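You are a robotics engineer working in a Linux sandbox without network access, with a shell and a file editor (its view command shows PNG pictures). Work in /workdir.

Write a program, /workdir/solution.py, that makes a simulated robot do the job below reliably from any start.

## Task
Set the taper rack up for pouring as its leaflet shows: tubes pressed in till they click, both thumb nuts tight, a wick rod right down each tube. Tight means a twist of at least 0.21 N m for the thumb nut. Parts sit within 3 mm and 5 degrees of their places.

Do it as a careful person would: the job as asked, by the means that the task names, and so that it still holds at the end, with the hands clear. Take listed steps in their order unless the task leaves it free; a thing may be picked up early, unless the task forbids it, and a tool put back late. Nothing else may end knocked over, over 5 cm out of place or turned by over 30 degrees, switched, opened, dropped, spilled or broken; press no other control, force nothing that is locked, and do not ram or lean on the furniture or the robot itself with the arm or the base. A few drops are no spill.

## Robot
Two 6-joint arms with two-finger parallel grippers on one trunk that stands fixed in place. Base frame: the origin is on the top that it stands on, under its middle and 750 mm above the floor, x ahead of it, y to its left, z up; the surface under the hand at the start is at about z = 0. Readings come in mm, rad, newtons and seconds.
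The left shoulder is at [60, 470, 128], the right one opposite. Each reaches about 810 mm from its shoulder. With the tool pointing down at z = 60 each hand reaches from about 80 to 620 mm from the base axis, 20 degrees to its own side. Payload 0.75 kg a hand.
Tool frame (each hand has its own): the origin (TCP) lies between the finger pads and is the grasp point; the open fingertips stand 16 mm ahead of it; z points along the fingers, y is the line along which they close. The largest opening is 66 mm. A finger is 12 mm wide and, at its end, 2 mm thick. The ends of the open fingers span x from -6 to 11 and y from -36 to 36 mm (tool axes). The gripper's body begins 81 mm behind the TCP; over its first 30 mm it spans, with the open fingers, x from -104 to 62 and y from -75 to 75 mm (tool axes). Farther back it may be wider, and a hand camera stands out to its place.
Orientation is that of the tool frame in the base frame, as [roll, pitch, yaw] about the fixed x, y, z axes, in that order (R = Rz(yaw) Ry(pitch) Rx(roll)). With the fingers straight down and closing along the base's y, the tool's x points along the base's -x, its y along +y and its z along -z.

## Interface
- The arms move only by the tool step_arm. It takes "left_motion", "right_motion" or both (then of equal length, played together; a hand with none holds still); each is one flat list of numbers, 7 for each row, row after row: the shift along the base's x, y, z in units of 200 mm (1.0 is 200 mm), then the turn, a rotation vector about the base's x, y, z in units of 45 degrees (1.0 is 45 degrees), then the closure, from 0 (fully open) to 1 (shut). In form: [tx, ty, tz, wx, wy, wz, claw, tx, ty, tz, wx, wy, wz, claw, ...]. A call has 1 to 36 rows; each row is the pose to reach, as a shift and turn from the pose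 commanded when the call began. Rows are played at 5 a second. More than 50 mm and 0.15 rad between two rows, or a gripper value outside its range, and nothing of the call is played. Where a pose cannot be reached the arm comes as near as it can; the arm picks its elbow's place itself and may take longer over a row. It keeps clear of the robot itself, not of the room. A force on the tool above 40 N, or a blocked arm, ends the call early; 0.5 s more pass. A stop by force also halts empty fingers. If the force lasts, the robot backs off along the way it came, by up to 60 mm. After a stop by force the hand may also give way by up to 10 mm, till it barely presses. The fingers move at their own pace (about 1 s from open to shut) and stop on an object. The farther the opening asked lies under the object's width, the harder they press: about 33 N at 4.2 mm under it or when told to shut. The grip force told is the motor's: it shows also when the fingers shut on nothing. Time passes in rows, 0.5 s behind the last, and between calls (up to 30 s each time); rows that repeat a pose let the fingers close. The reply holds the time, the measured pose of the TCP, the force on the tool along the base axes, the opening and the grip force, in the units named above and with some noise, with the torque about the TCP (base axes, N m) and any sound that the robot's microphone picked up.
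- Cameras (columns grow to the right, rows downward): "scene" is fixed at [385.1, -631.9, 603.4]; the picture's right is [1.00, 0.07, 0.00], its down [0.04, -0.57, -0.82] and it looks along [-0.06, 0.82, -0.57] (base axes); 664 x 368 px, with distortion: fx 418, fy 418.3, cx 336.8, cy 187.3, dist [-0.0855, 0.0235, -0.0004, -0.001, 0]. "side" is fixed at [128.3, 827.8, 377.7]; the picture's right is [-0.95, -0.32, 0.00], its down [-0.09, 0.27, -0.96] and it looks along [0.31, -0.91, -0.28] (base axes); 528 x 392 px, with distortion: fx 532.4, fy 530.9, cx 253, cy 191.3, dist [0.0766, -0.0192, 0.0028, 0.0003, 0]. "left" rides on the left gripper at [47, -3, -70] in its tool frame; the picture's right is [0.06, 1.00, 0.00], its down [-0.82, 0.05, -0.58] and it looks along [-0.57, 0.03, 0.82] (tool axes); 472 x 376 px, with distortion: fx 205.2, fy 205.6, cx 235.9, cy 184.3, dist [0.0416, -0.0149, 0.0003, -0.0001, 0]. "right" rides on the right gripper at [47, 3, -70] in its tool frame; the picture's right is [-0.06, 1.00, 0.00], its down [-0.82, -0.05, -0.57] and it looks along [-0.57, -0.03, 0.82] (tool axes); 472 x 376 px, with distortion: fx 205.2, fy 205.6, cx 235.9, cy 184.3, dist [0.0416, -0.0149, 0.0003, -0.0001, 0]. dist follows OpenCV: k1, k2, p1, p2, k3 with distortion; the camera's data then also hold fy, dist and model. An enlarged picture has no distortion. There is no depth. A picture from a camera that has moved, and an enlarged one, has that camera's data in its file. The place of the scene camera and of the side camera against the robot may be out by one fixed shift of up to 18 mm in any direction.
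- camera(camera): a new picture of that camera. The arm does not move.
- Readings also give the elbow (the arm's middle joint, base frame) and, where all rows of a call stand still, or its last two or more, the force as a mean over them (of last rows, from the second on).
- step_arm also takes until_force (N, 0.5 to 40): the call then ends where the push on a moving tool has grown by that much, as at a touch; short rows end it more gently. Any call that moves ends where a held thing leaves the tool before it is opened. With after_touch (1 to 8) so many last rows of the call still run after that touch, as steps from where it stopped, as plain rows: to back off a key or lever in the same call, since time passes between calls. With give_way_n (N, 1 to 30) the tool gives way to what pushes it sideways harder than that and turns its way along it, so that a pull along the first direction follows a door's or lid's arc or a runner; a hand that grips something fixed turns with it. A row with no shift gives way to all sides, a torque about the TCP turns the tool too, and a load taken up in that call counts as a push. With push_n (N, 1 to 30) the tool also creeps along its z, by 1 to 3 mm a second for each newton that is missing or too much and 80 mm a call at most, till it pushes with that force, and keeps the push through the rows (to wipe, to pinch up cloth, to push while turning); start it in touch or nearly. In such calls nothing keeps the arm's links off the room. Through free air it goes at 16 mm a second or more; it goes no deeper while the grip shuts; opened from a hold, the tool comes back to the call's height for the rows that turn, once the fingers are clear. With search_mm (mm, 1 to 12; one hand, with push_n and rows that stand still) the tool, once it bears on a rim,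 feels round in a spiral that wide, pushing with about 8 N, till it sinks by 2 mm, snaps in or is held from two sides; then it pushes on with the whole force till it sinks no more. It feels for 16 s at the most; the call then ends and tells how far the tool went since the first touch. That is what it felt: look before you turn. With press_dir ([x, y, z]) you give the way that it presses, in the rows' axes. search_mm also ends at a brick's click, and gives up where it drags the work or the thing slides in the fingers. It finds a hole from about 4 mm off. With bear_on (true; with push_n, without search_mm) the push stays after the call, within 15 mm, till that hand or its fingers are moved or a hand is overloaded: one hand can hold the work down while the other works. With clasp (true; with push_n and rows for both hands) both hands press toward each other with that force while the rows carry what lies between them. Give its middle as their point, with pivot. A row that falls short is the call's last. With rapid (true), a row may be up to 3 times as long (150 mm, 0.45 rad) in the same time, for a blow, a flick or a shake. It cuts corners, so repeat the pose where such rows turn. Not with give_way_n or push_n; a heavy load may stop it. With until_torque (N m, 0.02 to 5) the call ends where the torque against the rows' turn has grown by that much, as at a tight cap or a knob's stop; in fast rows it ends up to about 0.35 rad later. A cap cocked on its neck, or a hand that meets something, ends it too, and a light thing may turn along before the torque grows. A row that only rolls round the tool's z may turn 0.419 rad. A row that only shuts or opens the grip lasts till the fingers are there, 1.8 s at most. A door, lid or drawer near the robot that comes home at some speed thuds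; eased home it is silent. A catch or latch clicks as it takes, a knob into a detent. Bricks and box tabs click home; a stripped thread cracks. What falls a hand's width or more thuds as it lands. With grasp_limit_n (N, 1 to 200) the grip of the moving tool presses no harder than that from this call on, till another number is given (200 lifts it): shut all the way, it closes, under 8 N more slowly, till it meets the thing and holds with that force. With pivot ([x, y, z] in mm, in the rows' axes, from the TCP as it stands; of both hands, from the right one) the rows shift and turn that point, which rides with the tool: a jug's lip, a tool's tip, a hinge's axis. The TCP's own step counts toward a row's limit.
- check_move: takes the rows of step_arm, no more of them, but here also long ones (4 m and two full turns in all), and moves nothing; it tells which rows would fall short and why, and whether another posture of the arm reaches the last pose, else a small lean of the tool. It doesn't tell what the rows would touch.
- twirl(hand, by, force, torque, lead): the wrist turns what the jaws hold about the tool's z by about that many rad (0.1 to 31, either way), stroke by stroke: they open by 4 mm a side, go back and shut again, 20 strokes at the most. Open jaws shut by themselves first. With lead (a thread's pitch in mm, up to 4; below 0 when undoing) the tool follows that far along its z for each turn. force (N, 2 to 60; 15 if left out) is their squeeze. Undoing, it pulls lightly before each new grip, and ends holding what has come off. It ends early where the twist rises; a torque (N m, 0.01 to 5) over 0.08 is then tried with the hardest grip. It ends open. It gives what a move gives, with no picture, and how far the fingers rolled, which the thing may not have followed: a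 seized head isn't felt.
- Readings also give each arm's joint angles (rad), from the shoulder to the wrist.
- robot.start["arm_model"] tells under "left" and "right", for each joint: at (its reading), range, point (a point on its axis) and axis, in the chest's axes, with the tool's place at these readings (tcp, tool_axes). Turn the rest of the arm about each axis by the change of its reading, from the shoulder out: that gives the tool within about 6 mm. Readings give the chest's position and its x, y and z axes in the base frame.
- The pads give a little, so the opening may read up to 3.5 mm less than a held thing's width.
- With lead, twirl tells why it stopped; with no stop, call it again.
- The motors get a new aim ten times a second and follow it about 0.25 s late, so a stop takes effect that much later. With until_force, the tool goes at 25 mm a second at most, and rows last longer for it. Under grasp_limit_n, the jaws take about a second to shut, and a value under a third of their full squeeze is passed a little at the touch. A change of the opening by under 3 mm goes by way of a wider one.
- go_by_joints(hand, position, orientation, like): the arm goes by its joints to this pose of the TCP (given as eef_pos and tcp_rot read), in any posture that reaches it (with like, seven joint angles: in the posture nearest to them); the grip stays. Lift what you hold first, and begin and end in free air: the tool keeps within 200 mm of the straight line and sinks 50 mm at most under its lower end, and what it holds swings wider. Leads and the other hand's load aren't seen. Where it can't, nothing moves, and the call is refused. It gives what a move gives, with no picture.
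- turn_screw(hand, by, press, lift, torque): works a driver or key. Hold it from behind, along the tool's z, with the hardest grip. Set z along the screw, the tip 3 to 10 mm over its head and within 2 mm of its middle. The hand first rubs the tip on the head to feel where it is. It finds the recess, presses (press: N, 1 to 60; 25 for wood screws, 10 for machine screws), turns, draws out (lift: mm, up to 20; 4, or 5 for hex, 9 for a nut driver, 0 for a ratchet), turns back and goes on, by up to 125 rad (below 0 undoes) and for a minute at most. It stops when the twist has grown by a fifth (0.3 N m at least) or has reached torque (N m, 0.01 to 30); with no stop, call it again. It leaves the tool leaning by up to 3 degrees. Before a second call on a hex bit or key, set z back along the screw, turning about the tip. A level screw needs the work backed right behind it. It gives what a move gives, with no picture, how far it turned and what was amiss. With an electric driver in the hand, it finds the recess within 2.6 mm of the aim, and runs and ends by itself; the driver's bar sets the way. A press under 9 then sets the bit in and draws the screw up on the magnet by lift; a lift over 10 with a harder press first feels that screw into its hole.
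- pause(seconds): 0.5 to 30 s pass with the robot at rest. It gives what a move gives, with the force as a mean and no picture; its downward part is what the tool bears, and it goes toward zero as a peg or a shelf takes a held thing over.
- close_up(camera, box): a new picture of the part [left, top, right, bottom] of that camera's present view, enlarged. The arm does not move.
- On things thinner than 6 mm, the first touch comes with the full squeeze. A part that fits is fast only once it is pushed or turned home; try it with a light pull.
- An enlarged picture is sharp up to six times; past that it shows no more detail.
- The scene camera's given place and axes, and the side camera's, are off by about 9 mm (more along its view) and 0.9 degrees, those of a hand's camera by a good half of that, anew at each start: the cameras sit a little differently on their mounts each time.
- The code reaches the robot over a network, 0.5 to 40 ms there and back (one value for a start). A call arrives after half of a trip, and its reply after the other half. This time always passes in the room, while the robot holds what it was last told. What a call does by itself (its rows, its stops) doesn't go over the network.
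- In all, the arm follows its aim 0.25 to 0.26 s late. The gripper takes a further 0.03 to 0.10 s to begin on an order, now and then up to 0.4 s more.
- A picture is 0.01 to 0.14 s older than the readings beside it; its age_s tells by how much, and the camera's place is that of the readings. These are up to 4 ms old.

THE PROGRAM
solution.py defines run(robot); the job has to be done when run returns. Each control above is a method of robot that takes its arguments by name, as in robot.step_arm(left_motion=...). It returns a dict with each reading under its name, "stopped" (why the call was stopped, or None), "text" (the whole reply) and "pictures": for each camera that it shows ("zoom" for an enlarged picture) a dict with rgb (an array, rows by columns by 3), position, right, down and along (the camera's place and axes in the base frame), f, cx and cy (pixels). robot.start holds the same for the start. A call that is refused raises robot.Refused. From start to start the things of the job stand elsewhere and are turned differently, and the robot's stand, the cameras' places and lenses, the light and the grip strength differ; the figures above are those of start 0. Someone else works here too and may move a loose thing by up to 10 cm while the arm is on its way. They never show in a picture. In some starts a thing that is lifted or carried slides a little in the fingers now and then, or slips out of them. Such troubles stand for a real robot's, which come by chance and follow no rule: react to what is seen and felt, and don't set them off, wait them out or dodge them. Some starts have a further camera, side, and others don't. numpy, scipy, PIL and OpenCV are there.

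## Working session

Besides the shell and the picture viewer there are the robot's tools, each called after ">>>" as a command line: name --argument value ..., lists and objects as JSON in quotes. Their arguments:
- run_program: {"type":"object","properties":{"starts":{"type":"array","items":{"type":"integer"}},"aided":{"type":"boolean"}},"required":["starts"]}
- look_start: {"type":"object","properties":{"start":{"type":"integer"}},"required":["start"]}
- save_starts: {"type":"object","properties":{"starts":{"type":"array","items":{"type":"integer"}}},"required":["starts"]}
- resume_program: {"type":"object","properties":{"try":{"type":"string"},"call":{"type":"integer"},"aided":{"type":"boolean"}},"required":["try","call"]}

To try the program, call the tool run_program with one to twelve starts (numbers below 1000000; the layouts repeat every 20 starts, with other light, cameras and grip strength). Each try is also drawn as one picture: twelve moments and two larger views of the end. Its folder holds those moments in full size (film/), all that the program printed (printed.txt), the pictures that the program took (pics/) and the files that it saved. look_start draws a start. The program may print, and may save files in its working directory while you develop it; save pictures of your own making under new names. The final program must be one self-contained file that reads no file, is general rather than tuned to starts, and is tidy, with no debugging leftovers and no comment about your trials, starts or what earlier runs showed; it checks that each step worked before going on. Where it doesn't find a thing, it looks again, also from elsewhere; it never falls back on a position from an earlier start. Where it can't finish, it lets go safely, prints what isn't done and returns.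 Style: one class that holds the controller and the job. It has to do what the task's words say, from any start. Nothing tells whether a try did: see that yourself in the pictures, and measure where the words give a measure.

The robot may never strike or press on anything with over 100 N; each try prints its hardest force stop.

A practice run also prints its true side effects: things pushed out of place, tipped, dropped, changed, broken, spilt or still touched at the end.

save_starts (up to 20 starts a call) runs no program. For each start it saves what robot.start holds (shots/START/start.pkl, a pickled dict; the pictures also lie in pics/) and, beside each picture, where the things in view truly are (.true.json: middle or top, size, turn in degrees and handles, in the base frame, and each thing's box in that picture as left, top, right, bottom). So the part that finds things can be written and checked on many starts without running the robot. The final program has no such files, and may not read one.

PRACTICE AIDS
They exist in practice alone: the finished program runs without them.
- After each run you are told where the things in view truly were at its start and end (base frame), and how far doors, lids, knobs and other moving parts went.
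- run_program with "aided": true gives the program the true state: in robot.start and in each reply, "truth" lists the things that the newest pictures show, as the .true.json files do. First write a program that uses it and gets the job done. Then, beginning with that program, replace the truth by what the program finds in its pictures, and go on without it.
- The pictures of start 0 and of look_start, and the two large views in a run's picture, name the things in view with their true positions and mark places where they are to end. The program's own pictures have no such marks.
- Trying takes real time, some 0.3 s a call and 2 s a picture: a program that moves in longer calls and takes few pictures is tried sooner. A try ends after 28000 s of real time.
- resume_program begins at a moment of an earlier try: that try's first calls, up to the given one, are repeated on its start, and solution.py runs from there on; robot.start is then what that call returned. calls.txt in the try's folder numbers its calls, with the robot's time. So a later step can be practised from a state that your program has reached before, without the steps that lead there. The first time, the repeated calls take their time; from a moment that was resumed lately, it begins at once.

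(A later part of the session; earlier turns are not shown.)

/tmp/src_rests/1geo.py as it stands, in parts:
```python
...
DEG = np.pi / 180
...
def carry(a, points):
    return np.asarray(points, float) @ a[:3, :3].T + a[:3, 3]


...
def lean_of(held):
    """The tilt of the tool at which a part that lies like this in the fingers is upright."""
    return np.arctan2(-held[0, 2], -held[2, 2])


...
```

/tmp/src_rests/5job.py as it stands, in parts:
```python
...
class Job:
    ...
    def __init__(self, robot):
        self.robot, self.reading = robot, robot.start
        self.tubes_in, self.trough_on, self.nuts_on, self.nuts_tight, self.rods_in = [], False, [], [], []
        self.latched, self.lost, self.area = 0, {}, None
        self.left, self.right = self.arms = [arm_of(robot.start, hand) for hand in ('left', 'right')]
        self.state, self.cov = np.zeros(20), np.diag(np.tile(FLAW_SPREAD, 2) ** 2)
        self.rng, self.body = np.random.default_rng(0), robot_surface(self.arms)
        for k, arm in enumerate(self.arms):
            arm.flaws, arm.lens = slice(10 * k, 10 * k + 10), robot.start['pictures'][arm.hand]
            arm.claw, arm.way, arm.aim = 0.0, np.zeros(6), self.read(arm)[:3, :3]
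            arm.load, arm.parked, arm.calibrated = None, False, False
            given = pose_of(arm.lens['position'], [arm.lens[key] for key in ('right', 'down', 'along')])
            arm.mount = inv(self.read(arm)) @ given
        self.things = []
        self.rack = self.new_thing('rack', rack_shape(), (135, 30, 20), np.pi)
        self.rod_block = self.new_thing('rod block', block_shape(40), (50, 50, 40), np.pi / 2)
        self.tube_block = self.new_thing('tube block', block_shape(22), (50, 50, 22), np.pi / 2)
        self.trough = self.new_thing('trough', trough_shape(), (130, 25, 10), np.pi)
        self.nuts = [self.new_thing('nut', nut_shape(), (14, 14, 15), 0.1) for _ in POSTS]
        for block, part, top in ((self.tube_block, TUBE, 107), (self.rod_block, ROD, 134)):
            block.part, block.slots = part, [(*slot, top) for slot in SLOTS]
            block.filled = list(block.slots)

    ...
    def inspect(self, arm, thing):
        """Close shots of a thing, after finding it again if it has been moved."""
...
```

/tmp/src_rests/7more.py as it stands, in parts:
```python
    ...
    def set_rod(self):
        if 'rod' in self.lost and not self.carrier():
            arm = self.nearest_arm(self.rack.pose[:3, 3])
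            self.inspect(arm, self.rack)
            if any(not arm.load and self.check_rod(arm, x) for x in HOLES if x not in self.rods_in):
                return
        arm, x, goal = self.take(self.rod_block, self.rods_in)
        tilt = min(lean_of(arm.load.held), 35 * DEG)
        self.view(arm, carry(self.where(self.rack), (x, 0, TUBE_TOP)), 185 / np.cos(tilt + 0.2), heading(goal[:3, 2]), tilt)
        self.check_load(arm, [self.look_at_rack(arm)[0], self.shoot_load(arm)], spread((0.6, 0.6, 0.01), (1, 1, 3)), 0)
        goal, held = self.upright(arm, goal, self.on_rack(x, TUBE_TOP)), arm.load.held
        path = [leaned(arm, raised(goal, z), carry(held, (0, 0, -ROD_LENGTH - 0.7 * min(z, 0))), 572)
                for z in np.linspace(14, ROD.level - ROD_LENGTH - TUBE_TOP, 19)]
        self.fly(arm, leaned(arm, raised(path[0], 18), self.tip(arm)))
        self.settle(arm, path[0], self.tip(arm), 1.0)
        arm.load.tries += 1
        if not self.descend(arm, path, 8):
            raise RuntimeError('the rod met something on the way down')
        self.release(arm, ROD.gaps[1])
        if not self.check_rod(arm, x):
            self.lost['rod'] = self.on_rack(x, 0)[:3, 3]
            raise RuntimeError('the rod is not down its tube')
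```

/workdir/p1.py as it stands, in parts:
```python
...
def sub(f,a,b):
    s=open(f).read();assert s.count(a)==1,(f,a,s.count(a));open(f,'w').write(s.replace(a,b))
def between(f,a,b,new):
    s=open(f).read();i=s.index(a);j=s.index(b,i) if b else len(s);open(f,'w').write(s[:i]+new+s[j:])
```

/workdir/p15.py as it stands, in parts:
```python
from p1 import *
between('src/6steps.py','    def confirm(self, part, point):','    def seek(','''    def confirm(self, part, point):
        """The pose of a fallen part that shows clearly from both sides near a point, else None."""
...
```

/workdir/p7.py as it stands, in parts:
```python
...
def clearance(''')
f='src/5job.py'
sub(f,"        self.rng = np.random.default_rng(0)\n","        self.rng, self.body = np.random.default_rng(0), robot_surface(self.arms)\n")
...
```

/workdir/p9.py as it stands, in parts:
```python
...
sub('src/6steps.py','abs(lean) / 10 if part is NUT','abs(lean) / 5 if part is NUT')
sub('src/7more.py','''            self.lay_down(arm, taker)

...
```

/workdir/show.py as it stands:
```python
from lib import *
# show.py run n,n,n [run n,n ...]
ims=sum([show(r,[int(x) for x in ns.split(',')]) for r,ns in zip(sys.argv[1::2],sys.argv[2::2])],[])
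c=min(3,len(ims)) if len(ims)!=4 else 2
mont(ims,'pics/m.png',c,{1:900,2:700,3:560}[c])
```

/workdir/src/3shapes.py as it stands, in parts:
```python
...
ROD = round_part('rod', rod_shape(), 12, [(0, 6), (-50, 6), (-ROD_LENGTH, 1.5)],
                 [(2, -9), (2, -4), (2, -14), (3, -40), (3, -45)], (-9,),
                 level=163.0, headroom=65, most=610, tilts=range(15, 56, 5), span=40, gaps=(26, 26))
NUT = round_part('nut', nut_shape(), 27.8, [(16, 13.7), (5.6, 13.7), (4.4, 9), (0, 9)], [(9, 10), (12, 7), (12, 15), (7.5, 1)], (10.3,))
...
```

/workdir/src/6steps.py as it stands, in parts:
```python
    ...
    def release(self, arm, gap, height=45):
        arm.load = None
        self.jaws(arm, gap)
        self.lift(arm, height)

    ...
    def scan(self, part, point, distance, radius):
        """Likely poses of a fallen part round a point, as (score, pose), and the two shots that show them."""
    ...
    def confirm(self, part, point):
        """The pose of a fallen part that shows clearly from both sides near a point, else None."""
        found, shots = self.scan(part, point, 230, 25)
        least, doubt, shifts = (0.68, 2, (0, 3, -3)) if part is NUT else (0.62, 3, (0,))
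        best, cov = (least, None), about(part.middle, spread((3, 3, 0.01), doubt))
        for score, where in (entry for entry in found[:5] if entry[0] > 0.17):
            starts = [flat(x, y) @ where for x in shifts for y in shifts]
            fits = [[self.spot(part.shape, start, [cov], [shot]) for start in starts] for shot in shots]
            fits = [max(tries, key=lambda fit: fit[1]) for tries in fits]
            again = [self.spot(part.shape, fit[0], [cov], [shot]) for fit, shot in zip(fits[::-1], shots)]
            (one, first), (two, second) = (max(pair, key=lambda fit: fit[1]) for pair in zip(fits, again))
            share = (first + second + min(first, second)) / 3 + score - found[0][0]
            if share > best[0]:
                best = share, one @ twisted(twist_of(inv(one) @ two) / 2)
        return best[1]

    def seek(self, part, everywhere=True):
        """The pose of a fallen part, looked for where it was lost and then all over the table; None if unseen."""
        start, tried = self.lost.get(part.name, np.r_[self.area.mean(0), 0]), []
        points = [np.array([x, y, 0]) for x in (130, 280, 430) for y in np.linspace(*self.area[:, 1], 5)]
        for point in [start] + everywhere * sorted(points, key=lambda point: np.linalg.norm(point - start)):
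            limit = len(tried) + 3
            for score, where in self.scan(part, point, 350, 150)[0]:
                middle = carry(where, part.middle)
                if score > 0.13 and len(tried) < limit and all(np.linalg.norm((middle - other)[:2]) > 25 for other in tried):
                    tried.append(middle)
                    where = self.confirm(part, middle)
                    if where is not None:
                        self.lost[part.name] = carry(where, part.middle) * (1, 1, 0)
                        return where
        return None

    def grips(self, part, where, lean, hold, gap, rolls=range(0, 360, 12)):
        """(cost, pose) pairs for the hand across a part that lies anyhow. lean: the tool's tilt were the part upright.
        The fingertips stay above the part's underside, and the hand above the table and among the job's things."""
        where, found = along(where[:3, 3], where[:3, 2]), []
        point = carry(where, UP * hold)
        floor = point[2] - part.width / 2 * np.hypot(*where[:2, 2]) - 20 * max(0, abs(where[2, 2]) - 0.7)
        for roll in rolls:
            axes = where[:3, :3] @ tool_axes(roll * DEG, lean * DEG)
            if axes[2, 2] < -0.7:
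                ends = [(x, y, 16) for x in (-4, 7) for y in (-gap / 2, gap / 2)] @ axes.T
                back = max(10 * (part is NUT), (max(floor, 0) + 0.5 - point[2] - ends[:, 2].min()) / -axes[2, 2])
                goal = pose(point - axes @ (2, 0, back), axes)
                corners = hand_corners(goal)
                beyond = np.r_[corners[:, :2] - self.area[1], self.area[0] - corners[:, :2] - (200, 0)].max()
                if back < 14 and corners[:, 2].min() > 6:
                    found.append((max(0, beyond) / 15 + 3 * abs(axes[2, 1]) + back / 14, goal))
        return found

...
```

```bash
cd /workdir && grep -v "  spot" runs/024_start8/out.txt | awk '/===== set_rod/{f=1} f' | cut -c1-230 | grep -v "TRUE.*\(tube\|nut\|lantern\|trough\|rack\|leaflet\)" | head -150; grep -n -A12 "forced drop tube" runs/024_start8/out.txt | cut -c1-200
```

```text
#345 t640 ===== set_rod
#348 t649 locate right rod block True 0.93 [ 438.58 -190.25    8.41] moved [-0.03  0.06  0.02 -0.   -0.27 -1.06]
#353 t659   settle 1 [-0.95 -0.3   0.13] stretch 332 tilt 50
      TRUE post block [440.0, -410.0, 14.0] -90.0 0 [0.0, 28.0]
      TRUE wick rod [407.0, -221.0, 71.0] 96.0 1 [8.0, 134.0]
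#355 t662   grasp miss [ 0.09  0.1   0.   -0.72  0.07 -1.27] held [-7.23  0.13 -6.59]
      TRUE wick rod [463.0, -214.0, 71.0] 99.0 2 [8.0, 134.0]
      TRUE wick rod [401.0, -164.0, 71.0] 99.0 2 [8.0, 134.0]
      TRUE wick rod [407.0, -221.0, 119.0] 96.0 1 [56.0, 182.0]
#356 t664   lift 45 [ 0.1   0.08 -0.37  0.48 -0.56 47.31] gap 8.6 grip 28.3 F [ 0.1  0.7 -1.9]
      TRUE wick rod [408.0, -216.0, 224.0] 96.0 1 [161.0, 287.0]
      TRUE wick rod [325.0, 30.0, 216.0] 143.0 15 [152.0, 279.0]
#360 t669 locate right rack True 0.79 [389.96  79.42  86.29] moved [ 0.23  0.19 -0.24 -1.64  0.36 -1.17]
#361 t669   load 0.71 [0.47 0.34 0.   0.04 0.02 0.28] tip [87.75 -0.5  75.78] lean 49.1
      TRUE wick rod [384.0, 134.0, 218.0] 143.0 6 [155.0, 282.0]
      TRUE wick rod [387.0, 134.0, 201.0] 142.0 5 [138.0, 265.0]
      TRUE wick rod [383.0, 135.0, 183.0] 142.0 5 [120.0, 247.0]
      TRUE wick rod [387.0, 135.0, 183.0] 142.0 5 [120.0, 247.0]
#365 t679   settle 2 [1.02 0.05 0.2 ] stretch 569 tilt 54
      TRUE wick rod [387.0, 136.0, 122.0] 142.0 0 [59.0, 185.0]
      TRUE wick rod [389.0, 140.0, 107.0] 142.0 1 [44.0, 170.0]
      TRUE wick rod [390.0, 138.0, 99.0] 142.0 0 [36.0, 162.0]
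#368 t684   descend True [-0.07  0.05 -0.45  1.08 -0.81 -1.28]
      TRUE wick rod [387.0, 140.0, 75.0] 173.0 1 [12.0, 138.0]
#370 t688   lift 45 [-0.34 -0.01 -0.22  0.41 -1.72 47.  ] gap 26.3 grip 0.1 F [-4.1 -7.1 -1.3]
seat rod 60 [-1.8  1.4  1.2]
#372 t688 ===== set_rod
#375 t692 locate right rod block True 0.94 [ 438.74 -190.63    8.67] moved [-0.04  0.05  0.16 -0.05 -0.43 -0.82]
#381 t704   settle 2 [-0.82 -0.06 -1.42] stretch 361 tilt 50
      TRUE wick rod [399.0, -165.0, 71.0] 121.0 1 [8.0, 134.0]
#383 t708   grasp miss [ 0.15 -0.23  0.19 -0.19  1.24  2.05] held [-5.46  0.2  -4.89]
      TRUE wick rod [455.0, -159.0, 71.0] 99.0 2 [8.0, 134.0]
      TRUE wick rod [399.0, -167.0, 119.0] 120.0 1 [56.0, 182.0]
      TRUE rod block [432.0, -190.0, 20.0] -81.0 0 [0.0, 40.0]
#384 t710   lift 45 [ 0.18  0.18 -0.84 -0.03 -2.82 47.47] gap 8.1 grip 28.2 F [ 1.4  0.5 -2.5]
      TRUE wick rod [401.0, -163.0, 222.0] 121.0 1 [159.0, 286.0]
      TRUE wick rod [317.0, -14.0, 217.0] 159.0 16 [155.0, 280.0]
#388 t714 locate right rack True 0.78 [390.15  79.1   86.27] moved [ 0.11  0.   -0.09 -0.29  0.25  0.03]
      TRUE wick rod [317.0, -14.0, 218.0] 159.0 16 [155.0, 281.0]
#389 t714   load 0.74 [ 0.05  0.25 -0.   -0.38  0.29 -0.06] tip [93.86 -1.98 72.72] lean 51.9
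      TRUE wick rod [385.0, 101.0, 220.0] 160.0 2 [157.0, 283.0]
      TRUE wick rod [385.0, 98.0, 211.0] 159.0 3 [148.0, 274.0]
      TRUE wick rod [384.0, 98.0, 175.0] 160.0 1 [111.0, 238.0]
      TRUE wick rod [386.0, 98.0, 185.0] 159.0 2 [122.0, 249.0]
#393 t724   settle 2 [-0.02 -0.24  1.73] stretch 554 tilt 52
      TRUE wick rod [386.0, 97.0, 128.0] 159.0 2 [65.0, 191.0]
      TRUE wick rod [387.0, 98.0, 101.0] 159.0 2 [38.0, 164.0]
#395 t729   descend True [-0.08 -0.13 -0.01  0.64 -0.01  0.02]
      TRUE wick rod [385.0, 100.0, 75.0] -167.0 1 [12.0, 138.0]
#397 t732   lift 45 [ 0.18 -0.43 -0.21  1.17 -0.04 52.16] gap 26.3 grip 0.0 F [ 0.9  1.2 -2.7]
seat rod 20 None
Trying again: the rod is not down its tube.
#400 t734 ===== set_rod
#404 t741 locate left rack True 0.78 [388.18  79.41  86.25] moved [-0.03  0.05 -0.06 -0.21  2.16  0.03]
seat rod -60 None
seat rod -20 None
seat rod 20 [-0.   1.9  1.6]
#410 t741 ===== set_rod
#413 t746 locate left rack True 0.76 [388.02  79.19  86.3 ] moved [-0.08 -0.13  0.01  0.32 -0.23 -0.09]
seat rod -60 None
seat rod -20 None
#421 t756 locate right rod block True 0.94 [ 438.18 -190.61    9.42] moved [-0.03  0.01  0.66 -0.41 -0.25 -0.43]
#426 t764   settle 1 [-0.18 -0.22 -0.65] stretch 396 tilt 40
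      TRUE wick rod [463.0, -215.0, 72.0] 73.0 3 [9.0, 136.0]
#428 t768   grasp miss [-0.24 -0.04  0.09 -1.96  0.36 -0.57] held [-5.75 -0.19 -7.29]
      TRUE wick rod [461.0, -214.0, 120.0] 73.0 3 [56.0, 183.0]
      TRUE wick rod [456.0, -160.0, 71.0] 98.0 2 [8.0, 134.0]
#429 t770   lift 45 [ 0.01 -0.09 -0.1  -1.36  0.85 46.88] gap 8.5 grip 27.8 F [ 0.3  0.7 -2.6]
      TRUE wick rod [463.0, -210.0, 225.0] 73.0 3 [162.0, 289.0]
      TRUE wick rod [318.0, -41.0, 220.0] 100.0 3 [156.0, 283.0]
#433 t774 locate right rack True 0.78 [389.13  79.08  86.42] moved [ 0.01 -0.05  0.05  0.09 -1.49  0.1 ]
      TRUE wick rod [318.0, -41.0, 220.0] 100.0 2 [157.0, 284.0]
#434 t774   load 0.73 [-0.36 -0.41 -0.   -0.71 -0.18  1.25] tip [71.89  1.46 90.36] lean 38.2
      TRUE wick rod [383.0, 59.0, 222.0] 100.0 1 [159.0, 285.0]
      TRUE wick rod [384.0, 60.0, 207.0] 100.0 2 [144.0, 271.0]
      TRUE wick rod [381.0, 59.0, 177.0] 100.0 1 [114.0, 241.0]
      TRUE wick rod [382.0, 60.0, 184.0] 100.0 1 [121.0, 248.0]
      TRUE wick rod [383.0, 59.0, 180.0] 100.0 1 [117.0, 243.0]
#439 t787   settle 3 [ 0.27 -0.63 -3.35] stretch 565 tilt 38
      TRUE wick rod [382.0, 59.0, 121.0] 100.0 1 [57.0, 184.0]
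      TRUE wick rod [382.0, 60.0, 104.0] 100.0 1 [40.0, 167.0]
      TRUE wick rod [383.0, 58.0, 102.0] 100.0 1 [39.0, 165.0]
#442 t792   descend True [ 0.01 -0.24  0.02 -0.12 -1.26  0.53]
      TRUE wick rod [382.0, 60.0, 75.0] 134.0 1 [12.0, 138.0]
#444 t795   lift 45 [ 0.44 -0.36 -0.15  0.14  0.78 52.44] gap 26.4 grip 0.0 F [ 0.5  1.  -2.9]
seat rod -20 [ 0.2  1.1 -0.2]
#446 t795 ===== set_rod
#449 t799 locate right rod block True 0.95 [ 437.87 -191.33    8.53] moved [-0.04  0.02 -1.   -0.46 -1.02 -0.44]
#456 t811   settle 3 [-0.34  0.08  0.27] stretch 454 tilt 30
      TRUE wick rod [456.0, -161.0, 71.0] 100.0 2 [8.0, 134.0]
#458 t815   grasp miss [-0.25  0.22  0.18 -1.44 -0.61 -1.45] held [-5.37 -0.28 -8.81]
      TRUE wick rod [455.0, -161.0, 109.0] 100.0 3 [45.0, 172.0]
      TRUE rod block [432.0, -191.0, 20.0] -82.0 0 [0.0, 40.0]
forced drop rod [ 462. -163.  160.]
      TRUE wick rod [455.0, -160.0, 71.0] -43.0 2 [8.0, 134.0]
Trying again: the rod has left the fingers.
#462 t820 ===== set_rod
#466 t826 locate left rack True 0.74 [387.85  78.72  86.43] moved [ 0.   -0.17 -0.03  0.24  1.44  0.08]
seat rod -60 None
#472 t837 locate right rod block True 0.92 [ 437.98 -191.2     8.37] moved [-0.03  0.   -0.2   0.23 -0.01 -0.28]
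#478 t846   settle 2 [-0.09  0.15  0.58] stretch 452 tilt 30
#480 t850   grasp miss [-0.04  0.22 -0.2  -2.64 -0.93 -1.51] held [-5.86 -0.06 -8.48]
      TRUE wick rod [454.0, -160.0, 119.0] -43.0 2 [56.0, 182.0]
#481 t852   lift 45 [ 0.12  0.19 -0.11  0.32 -0.71 47.66] gap 10.0 grip 27.8 F [ 0.3  0.5 -2.6]
      TRUE wick rod [459.0, -156.0, 221.0] -43.0 2 [157.0, 284.0]
      TRUE wick rod [331.0, -40.0, 223.0] -24.0 0 [159.0, 286.0]
#485 t856 locate right rack True 0.76 [388.95  78.86  86.5 ] moved [-0.08 -0.12  0.02  0.74 -1.75  0.26]
#486 t856   load 0.65 [-0.04 -0.17 -0.    0.25  0.28  0.  ] tip [ 52.98   0.62 102.94] lean 28.0
      TRUE wick rod [382.0, 16.0, 221.0] -24.0 1 [158.0, 284.0]
      TRUE wick rod [380.0, 21.0, 204.0] -24.0 1 [140.0, 267.0]
      TRUE wick rod [379.0, 18.0, 180.0] -24.0 0 [117.0, 243.0]
      TRUE wick rod [380.0, 19.0, 183.0] -24.0 0 [120.0, 246.0]
#490 t866   settle 2 [ 0.7  -0.51  0.36] stretch 567 tilt 28
      TRUE wick rod [380.0, 19.0, 119.0] -20.0 1 [56.0, 182.0]
      TRUE wick rod [380.0, 19.0, 96.0] -20.0 1 [33.0, 159.0]
#492 t870   descend True [-0.35  0.42  0.13 -0.3  -0.63 -3.65]
      TRUE wick rod [382.0, 61.0, 75.0] 134.0 1 [12.0, 138.0]
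      TRUE wick rod [380.0, 21.0, 75.0] -6.0 1 [12.0, 138.0]
#494 t873   lift 45 [ 1.45 -0.91 -0.17  0.1  -1.19 58.86] gap 26.5 grip 0.0 F [ 0.3  0.8 -1.8]
seat rod -60 [0.4 2.1 1.1]
#497 t875 ===== finish
The rack is set up.
76:forced drop tube [437. 292. 117.]
77-      TRUE mould tube [431.0, 293.0, 59.0] 67.0 0 [11.0, 107.0]
78-      TRUE mould tube [429.0, 295.0, 74.0] 67.0 0 [26.0, 122.0]
79-#94 t169   lift 45 [-0.03  0.03 -0.    0.01  0.04 42.94] gap 20.9 grip 27.3 F [ 0.4 -0.8 -2. ]
80-      TRUE mould tube [433.0, 293.0, 180.0] 66.0 1 [132.0, 228.0]
81-      TRUE mould tube [384.0, 103.0, 179.0] 54.0 1 [131.0, 228.0]
82-      TRUE mould tube [386.0, 102.0, 69.0] 54.0 0 [21.0, 117.0]
83-#99 t179 locate left rack True 0.80 [388.39  78.45  85.07] moved [ 0.15 -0.01 -0.04 -0.07  1.5   0.46]
84-#99 t179   load 0.83 [ -0.05   0.56   0.     1.08   1.73 -26.85] tip [  1.21  -0.17 107.17] lean -0.3
85-      TRUE mould tube [385.0, 100.0, 72.0] 53.0 0 [24.0, 120.0]
86-      TRUE mould tube [386.0, 100.0, 75.0] 53.0 0 [27.0, 123.0]
87-      TRUE mould tube [385.0, 101.0, 72.0] 53.0 0 [24.0, 120.0]
88-#102 t188   settle 3 [ 0.19  0.38 -0.35] stretch 540 tilt 0
```

```bash
cd /workdir && for f in runs/0{20,21,22,23,24}_*/out.txt; do grep -E "scan|confirm" $f | awk '/230, 25/{w=$0} /confirm \(/{print w}' | sed 's/.*scan //; s/\[[^]]*\] (230, 25) [0-9.]*s//' | cut -c1-12 | tr '\n' ' '; echo; done; python3 show.py 024_start8 398,399
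```

```text
tube  0.41 [ tube  0.34 [ nut  0.52 [2 rod  0.56 [2 rod  0.54 [1 
tube  0.33 [ tube  0.25 [ tube  0.26 [ tube  0.26 [ tube  0.25 [ tube  0.25 [ tube  0.27 [ tube  0.26 [ 
nut  0.42 [  rod  0.19 [  
tube  0.34 [ tube  0.32 [ nut  0.29 [1 
nut  0.34 [  
nut  0.50 [1 nut  0.39 [3 nut  0.30 [  nut  0.18 [1 nut  0.19 [2 
nut  0.37 [2 nut  0.21 [1 nut  0.20 [1 
nut  0.52 [1 nut  0.43 [2 
nut  0.37 [2 nut  0.48 [1 nut  0.42 [2 nut  0.35 [  nut  0.33 [  
tube  0.37 [ tube  0.35 [ nut  0.17 [3 nut  0.18 [3 
nut  0.40 [  
```

View /workdir/pics/m.png

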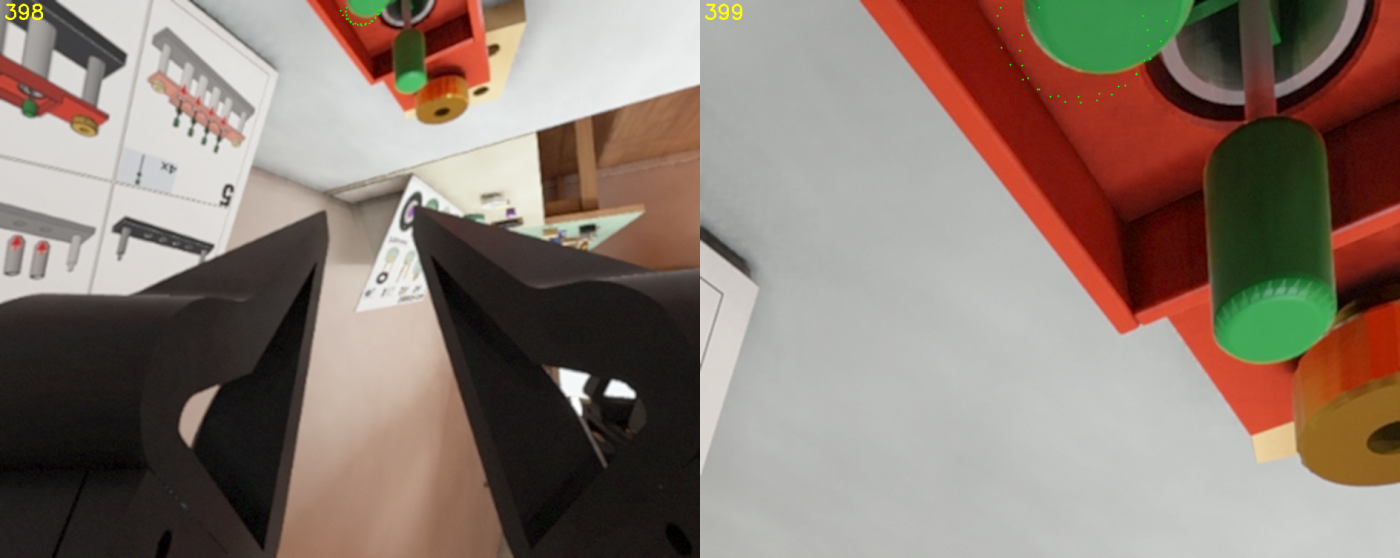

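```bash
cd /workdir && export OMP_NUM_THREADS=1 OPENBLAS_NUM_THREADS=1 && cat > p16.py <<'E'
from p1 import *
sub('src/6steps.py',"least, doubt, shifts = (0.68, 2, (0, 3, -3)) if part is NUT else (0.62, 3, (0,))","faint, least, doubt, shifts = (0.23, 0.68, 2, (0, 3, -3)) if part is NUT else (0.17, 0.62, 3, (0,))")
sub('src/6steps.py',"if entry[0] > 0.17):","if entry[0] > faint):")
between('src/6steps.py','    def seek(','    def grips(','''    def seek(self, part, everywhere):
        """The pose of a fallen part, looked for where it was lost and then all over the table; None if unseen."""
        start, tried = self.lost.get(part.name, np.r_[self.area.mean(0), 0]), []
        points = [np.array([x, y, 0]) for x in (130, 280, 430) for y in np.linspace(*self.area[:, 1], 5)]
        points = sorted(points, key=lambda point: np.linalg.norm(point - start)) * (everywhere and self.vain_searches < 2)
        for point in [start] + points:
            limit, faint = (len(tried) + 3, 0.13) if point is start else (len(tried) + 2, 0.22)
            for score, where in self.scan(part, point, 350, 150)[0]:
                middle = carry(where, part.middle)
                if score > faint and len(tried) < limit and all(np.linalg.norm((middle - other)[:2]) > 25 for other in tried):
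                    tried.append(middle)
                    where = self.confirm(part, middle)
                    if where is not None:
                        self.lost[part.name] = carry(where, part.middle) * (1, 1, 0)
                        return where
        self.vain_searches += everywhere
        return None

''')
sub('src/5job.py',"self.latched, self.lost, self.area = 0, {}, None","self.latched, self.lost, self.vain_searches, self.area = 0, {}, 0, None")
sub('src/7more.py',"""        self.release(arm, ROD.gaps[1])
        if not self.check_rod""","""        self.release(arm, ROD.gaps[1])
        if lean_of(held) > 42 * DEG:
            self.inspect(arm, self.rack)
        if not self.check_rod""")
E
python3 p16.py && ./build.sh x_a.py
```

```text
1991 solution.py
```

>>> run_program --starts '[14,18,19,46,50,52]'

```text
start 14: the program ran to its end; ended at 859 s after 480 calls; force stops 0; side effects: none; picture: runs/025_start14/film.png
truly, at the start (base frame, mm): rack base middle [385.0, 69.0, 59.0], turned -85.0 degrees; wick rod middle [399.0, -220.0, 71.0], turned 85.0 degrees; wick rod middle [405.0, -164.0, 71.0], turned 85.0 degrees; wick rod middle [350.0, -157.0, 71.0], turned 85.0 degrees; wick rod middle [344.0, -213.0, 71.0], turned 85.0 degrees; pouring trough middle [196.0, 51.0, 10.0], turned -142.0 degrees; mould tube middle [415.0, 290.0, 59.0], turned 95.0 degrees; mould tube middle [411.0, 346.0, 59.0], turned 95.0 degrees; mould tube middle [355.0, 341.0, 59.0], turned 95.0 degrees; mould tube middle [359.0, 285.0, 59.0], turned 95.0 degrees; thumb nut middle [294.0, 190.0, 8.0], turned -8.0 degrees; thumb nut middle [248.0, -108.0, 8.0], turned 11.0 degrees; rod block middle [375.0, -189.0, 20.0], turned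 -95.0 degrees; tube block middle [385.0, 315.0, 11.0], turned -85.0 degrees; lantern post middle [410.0, -380.0, 69.0], turned -90.0 degrees; taper rack leaflet middle [633.0, 90.0, 133.0], turned -92.0 degrees
truly, at the end (base frame, mm): rack base middle [371.0, 65.0, 59.0], turned -92.0 degrees; wick rod middle [371.0, 85.0, 75.0], turned 101.0 degrees; wick rod middle [369.0, 5.0, 75.0], turned 95.0 degrees; wick rod middle [370.0, 45.0, 75.0], turned 86.0 degrees; wick rod middle [372.0, 125.0, 75.0], turned 97.0 degrees; pouring trough middle [371.0, 65.0, 108.0], turned -92.0 degrees; mould tube middle [373.0, 125.0, 57.0], turned 53.0 degrees; mould tube middle [371.0, 85.0, 57.0], turned 64.0 degrees; mould tube middle [369.0, 5.0, 57.0], turned 63.0 degrees; mould tube middle [370.0, 45.0, 57.0], turned 68.0 degrees; thumb nut middle [374.0, 180.0, 114.0], turned -32.0 degrees; thumb nut middle [368.0, -50.0, 114.0], turned -151.0 degrees; lantern post middle [410.0, -380.0, 69.0], turned -90.0 degrees; lantern post middle [410.0, -440.0, 69.0], turned -90.0 degrees; lantern roof middle [295.0, -420.0, 32.0], turned -85.0 degrees; lantern post middle [470.0, -380.0, 69.0], turned -90.0 degrees
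ok | wall 1366 clock 859 | latched | 4 | twist 0.040 | twist 0.310 | twist 0.335 | The rack is set up.

start 18: the program ran to its end; ended at 987 s after 520 calls; force stops 0; side effects: none; picture: runs/025_start18/film.png
truly, at the start (base frame, mm): rack base middle [342.0, 112.0, 59.0], turned -82.0 degrees; wick rod middle [437.0, -128.0, 71.0], turned 93.0 degrees; wick rod middle [434.0, -72.0, 71.0], turned 93.0 degrees; wick rod middle [379.0, -73.0, 71.0], turned 93.0 degrees; wick rod middle [381.0, -130.0, 71.0], turned 93.0 degrees; pouring trough middle [145.0, -23.0, 10.0], turned 100.0 degrees; mould tube middle [412.0, 333.0, 59.0], turned 90.0 degrees; mould tube middle [412.0, 389.0, 59.0], turned 90.0 degrees; mould tube middle [356.0, 389.0, 59.0], turned 90.0 degrees; mould tube middle [356.0, 333.0, 59.0], turned 90.0 degrees; thumb nut middle [204.0, 221.0, 8.0], turned -168.0 degrees; thumb nut middle [232.0, 32.0, 8.0], turned 103.0 degrees; lantern post middle [420.0, -390.0, 69.0], turned -90.0 degrees; lantern post middle [360.0, -390.0, 69.0], turned -90.0 degrees; lantern post middle [420.0, -330.0, 69.0], turned -90.0 degrees; lantern post middle [360.0, -330.0, 69.0], turned -90.0 degrees
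truly, at the end (base frame, mm): rack base middle [316.0, 111.0, 59.0], turned -94.0 degrees; wick rod middle [314.0, 91.0, 75.0], turned 68.0 degrees; wick rod middle [311.0, 51.0, 75.0], turned 110.0 degrees; wick rod middle [321.0, 171.0, 75.0], turned 94.0 degrees; wick rod middle [318.0, 131.0, 75.0], turned 97.0 degrees; pouring trough middle [316.0, 111.0, 108.0], turned 86.0 degrees; mould tube middle [320.0, 171.0, 57.0], turned 40.0 degrees; mould tube middle [317.0, 131.0, 57.0], turned 72.0 degrees; mould tube middle [311.0, 51.0, 57.0], turned 83.0 degrees; mould tube middle [314.0, 91.0, 57.0], turned 45.0 degrees; thumb nut middle [325.0, 226.0, 114.0], turned -159.0 degrees; thumb nut middle [307.0, -3.0, 114.0], turned -45.0 degrees; lantern post middle [360.0, -390.0, 69.0], turned -90.0 degrees; lantern post middle [360.0, -330.0, 69.0], turned -90.0 degrees; lantern post middle [420.0, -390.0, 69.0], turned -90.0 degrees; lantern post middle [420.0, -330.0, 69.0], turned -90.0 degrees
ok | wall 1607 clock 987 | latched | 4 | Trying again: the trough does not go down over the studs. | twist 0.250 | Trying again: the nut has left the fingers. | twist 0.265 | The rack is set up.

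start 19: the program ran to its end; ended at 473 s after 301 calls; force stops 0; side effects: none; picture: runs/025_start19/film.png
truly, at the start (base frame, mm): rack base middle [411.0, 54.0, 59.0], turned -92.0 degrees; wick rod middle [357.0, -222.0, 71.0], turned 92.0 degrees; wick rod middle [355.0, -166.0, 71.0], turned 92.0 degrees; wick rod middle [300.0, -167.0, 71.0], turned 92.0 degrees; wick rod middle [301.0, -223.0, 71.0], turned 92.0 degrees; pouring trough middle [240.0, 88.0, 10.0], turned 59.0 degrees; mould tube middle [423.0, 282.0, 59.0], turned 88.0 degrees; mould tube middle [424.0, 338.0, 59.0], turned 88.0 degrees; mould tube middle [368.0, 340.0, 59.0], turned 88.0 degrees; mould tube middle [367.0, 284.0, 59.0], turned 88.0 degrees; thumb nut middle [239.0, 280.0, 8.0], turned 77.0 degrees; thumb nut middle [94.0, 16.0, 8.0], turned -119.0 degrees; rod block middle [329.0, -194.0, 20.0], turned -88.0 degrees; taper rack leaflet middle [599.0, 37.0, 133.0], turned -90.0 degrees; tube block middle [396.0, 311.0, 11.0], turned -92.0 degrees; lantern post middle [410.0, -380.0, 69.0], turned -90.0 degrees
truly, at the end (base frame, mm): rack base middle [411.0, 54.0, 59.0], turned -92.0 degrees; wick rod middle [357.0, -222.0, 71.0], turned 92.0 degrees; wick rod middle [355.0, -166.0, 71.0], turned 92.0 degrees; wick rod middle [300.0, -167.0, 71.0], turned 92.0 degrees; wick rod middle [301.0, -223.0, 71.0], turned 92.0 degrees; pouring trough middle [240.0, 88.0, 10.0], turned 59.0 degrees; mould tube middle [423.0, 282.0, 59.0], turned 88.0 degrees; mould tube middle [424.0, 338.0, 59.0], turned 88.0 degrees; mould tube middle [368.0, 340.0, 59.0], turned 88.0 degrees; mould tube middle [367.0, 284.0, 59.0], turned 88.0 degrees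; thumb nut middle [239.0, 280.0, 8.0], turned 77.0 degrees; thumb nut middle [94.0, 16.0, 8.0], turned -119.0 degrees; lantern post middle [410.0, -380.0, 69.0], turned -90.0 degrees; lantern post middle [410.0, -440.0, 69.0], turned -90.0 degrees; lantern roof middle [295.0, -420.0, 32.0], turned -85.0 degrees; lantern post middle [470.0, -380.0, 69.0], turned -90.0 degrees
ok | wall 677 clock 473 | latched | 0 | Trying again: the nut is not to be seen. | Trying again: the nut is not to be seen. | Giving up: the nut is not to be seen. | Not done: 4 tubes to click in, 1 trough to put on, 2 nuts to tighten, 4 rods to put in.

start 46: the program ran to its end; ended at 855 s after 469 calls; force stops 0; side effects: none; picture: runs/025_start46/film.png
truly, at the start (base frame, mm): rack base middle [416.0, 80.0, 59.0], turned -78.0 degrees; wick rod middle [488.0, -212.0, 71.0], turned 96.0 degrees; wick rod middle [482.0, -156.0, 71.0], turned 96.0 degrees; wick rod middle [427.0, -160.0, 71.0], turned 96.0 degrees; wick rod middle [432.0, -216.0, 71.0], turned 96.0 degrees; pouring trough middle [295.0, 164.0, 10.0], turned -84.0 degrees; mould tube middle [452.0, 276.0, 59.0], turned 66.0 degrees; mould tube middle [476.0, 327.0, 59.0], turned 66.0 degrees; mould tube middle [425.0, 350.0, 59.0], turned 66.0 degrees; mould tube middle [401.0, 299.0, 59.0], turned 66.0 degrees; thumb nut middle [188.0, 216.0, 8.0], turned -32.0 degrees; thumb nut middle [349.0, -170.0, 8.0], turned -128.0 degrees; rod block middle [458.0, -186.0, 20.0], turned -84.0 degrees; tube block middle [439.0, 313.0, 11.0], turned -114.0 degrees; taper rack leaflet middle [624.0, 182.0, 133.0], turned -91.0 degrees; lantern post middle [410.0, -380.0, 69.0], turned -90.0 degrees
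truly, at the end (base frame, mm): rack base middle [382.0, 71.0, 59.0], turned -94.0 degrees; wick rod middle [381.0, 52.0, 75.0], turned 165.0 degrees; wick rod middle [378.0, 12.0, 75.0], turned 115.0 degrees; wick rod middle [383.0, 92.0, 75.0], turned 142.0 degrees; wick rod middle [386.0, 131.0, 75.0], turned 134.0 degrees; pouring trough middle [382.0, 71.0, 108.0], turned -94.0 degrees; mould tube middle [383.0, 91.0, 57.0], turned 63.0 degrees; mould tube middle [386.0, 131.0, 57.0], turned 7.0 degrees; mould tube middle [381.0, 52.0, 57.0], turned 18.0 degrees; mould tube middle [378.0, 12.0, 57.0], turned 8.0 degrees; thumb nut middle [389.0, 186.0, 114.0], turned 168.0 degrees; thumb nut middle [375.0, -43.0, 114.0], turned 42.0 degrees; lantern post middle [410.0, -380.0, 69.0], turned -90.0 degrees; lantern post middle [410.0, -440.0, 69.0], turned -90.0 degrees; lantern roof middle [295.0, -420.0, 32.0], turned -85.0 degrees; lantern post middle [470.0, -380.0, 69.0], turned -90.0 degrees
ok | wall 1320 clock 855 | latched | 4 | twist 0.290 | twist 0.305 | The rack is set up.

start 50: the program ran to its end; ended at 945 s after 515 calls; force stops 0; side effects: none; picture: runs/025_start50/film.png
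truly, at the start (base frame, mm): rack base middle [399.0, 64.0, 59.0], turned 115.0 degrees; wick rod middle [363.0, -224.0, 71.0], turned 73.0 degrees; wick rod middle [380.0, -171.0, 71.0], turned 73.0 degrees; wick rod middle [328.0, -153.0, 71.0], turned 73.0 degrees; wick rod middle [309.0, -206.0, 71.0], turned 73.0 degrees; pouring trough middle [270.0, 70.0, 10.0], turned -90.0 degrees; mould tube middle [338.0, 295.0, 59.0], turned 60.0 degrees; mould tube middle [366.0, 343.0, 59.0], turned 60.0 degrees; mould tube middle [318.0, 372.0, 59.0], turned 60.0 degrees; mould tube middle [290.0, 323.0, 59.0], turned 60.0 degrees; thumb nut middle [209.0, 289.0, 8.0], turned -18.0 degrees; thumb nut middle [178.0, 57.0, 8.0], turned 65.0 degrees; tube block middle [328.0, 333.0, 11.0], turned -120.0 degrees; rod block middle [345.0, -189.0, 20.0], turned -107.0 degrees; taper rack leaflet middle [606.0, 22.0, 133.0], turned -91.0 degrees; lantern post middle [410.0, -380.0, 69.0], turned -90.0 degrees
truly, at the end (base frame, mm): rack base middle [367.0, 49.0, 59.0], turned 99.0 degrees; wick rod middle [364.0, 69.0, 75.0], turned 106.0 degrees; wick rod middle [376.0, -10.0, 75.0], turned 111.0 degrees; wick rod middle [369.0, 29.0, 75.0], turned 76.0 degrees; wick rod middle [358.0, 109.0, 75.0], turned 113.0 degrees; pouring trough middle [366.0, 49.0, 108.0], turned -81.0 degrees; mould tube middle [358.0, 108.0, 57.0], turned 31.0 degrees; mould tube middle [364.0, 69.0, 57.0], turned -1.0 degrees; mould tube middle [370.0, 29.0, 57.0], turned 24.0 degrees; mould tube middle [376.0, -10.0, 57.0], turned 7.0 degrees; thumb nut middle [349.0, 163.0, 114.0], turned -38.0 degrees; thumb nut middle [385.0, -64.0, 114.0], turned -148.0 degrees; lantern post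 middle [410.0, -380.0, 69.0], turned -90.0 degrees; lantern post middle [410.0, -440.0, 69.0], turned -90.0 degrees; lantern roof middle [295.0, -420.0, 32.0], turned -85.0 degrees; tube block middle [328.0, 333.0, 11.0], turned -121.0 degrees
ok | wall 1462 clock 945 | latched | 4 | twist 0.010 | twist 0.300 | twist 0.305 | The rack is set up.

start 52: the program ran to its end; ended at 1052 s after 613 calls; force stops 0; side effects: none; picture: runs/025_start52/film.png
truly, at the start (base frame, mm): rack base middle [421.0, 88.0, 59.0], turned 122.0 degrees; wick rod middle [459.0, -163.0, 71.0], turned 78.0 degrees; wick rod middle [471.0, -109.0, 71.0], turned 78.0 degrees; wick rod middle [418.0, -95.0, 71.0], turned 78.0 degrees; wick rod middle [404.0, -150.0, 71.0], turned 78.0 degrees; pouring trough middle [274.0, 129.0, 10.0], turned 94.0 degrees; mould tube middle [404.0, 289.0, 59.0], turned 78.0 degrees; mould tube middle [416.0, 344.0, 59.0], turned 78.0 degrees; mould tube middle [361.0, 356.0, 59.0], turned 78.0 degrees; mould tube middle [349.0, 301.0, 59.0], turned 78.0 degrees; thumb nut middle [126.0, 146.0, 8.0], turned -152.0 degrees; thumb nut middle [181.0, -114.0, 8.0], turned 81.0 degrees; rod block middle [438.0, -129.0, 20.0], turned -102.0 degrees; tube block middle [383.0, 322.0, 11.0], turned -102.0 degrees; taper rack leaflet middle [641.0, 3.0, 133.0], turned -88.0 degrees; lantern post middle [410.0, -380.0, 69.0], turned -90.0 degrees
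truly, at the end (base frame, mm): rack base middle [372.0, 62.0, 59.0], turned 97.0 degrees; wick rod middle [369.0, 82.0, 75.0], turned 104.0 degrees; wick rod middle [380.0, 2.0, 75.0], turned 118.0 degrees; wick rod middle [374.0, 42.0, 75.0], turned 67.0 degrees; wick rod middle [364.0, 122.0, 75.0], turned 134.0 degrees; pouring trough middle [372.0, 62.0, 108.0], turned 97.0 degrees; mould tube middle [369.0, 82.0, 57.0], turned 81.0 degrees; mould tube middle [364.0, 122.0, 57.0], turned 47.0 degrees; mould tube middle [379.0, 3.0, 57.0], turned 55.0 degrees; mould tube middle [374.0, 42.0, 57.0], turned 55.0 degrees; thumb nut middle [357.0, 176.0, 114.0], turned -112.0 degrees; thumb nut middle [386.0, -52.0, 114.0], turned -124.0 degrees; lantern post middle [410.0, -380.0, 69.0], turned -90.0 degrees; lantern post middle [410.0, -440.0, 69.0], turned -90.0 degrees; lantern roof middle [295.0, -420.0, 32.0], turned -85.0 degrees; lantern post middle [470.0, -380.0, 69.0], turned -90.0 degrees
ok | wall 1835 clock 1052 | latched | 4 | Trying again: the arm does not get where it should. | twist 0.210 | twist 0.195 | twist 0.250 | twist 0.175 | Trying again: the nut is not between the fingers. | twist 0.040 | twist 0.220 | twist 0.185 | twist 0.250 | The rack is set up.
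```

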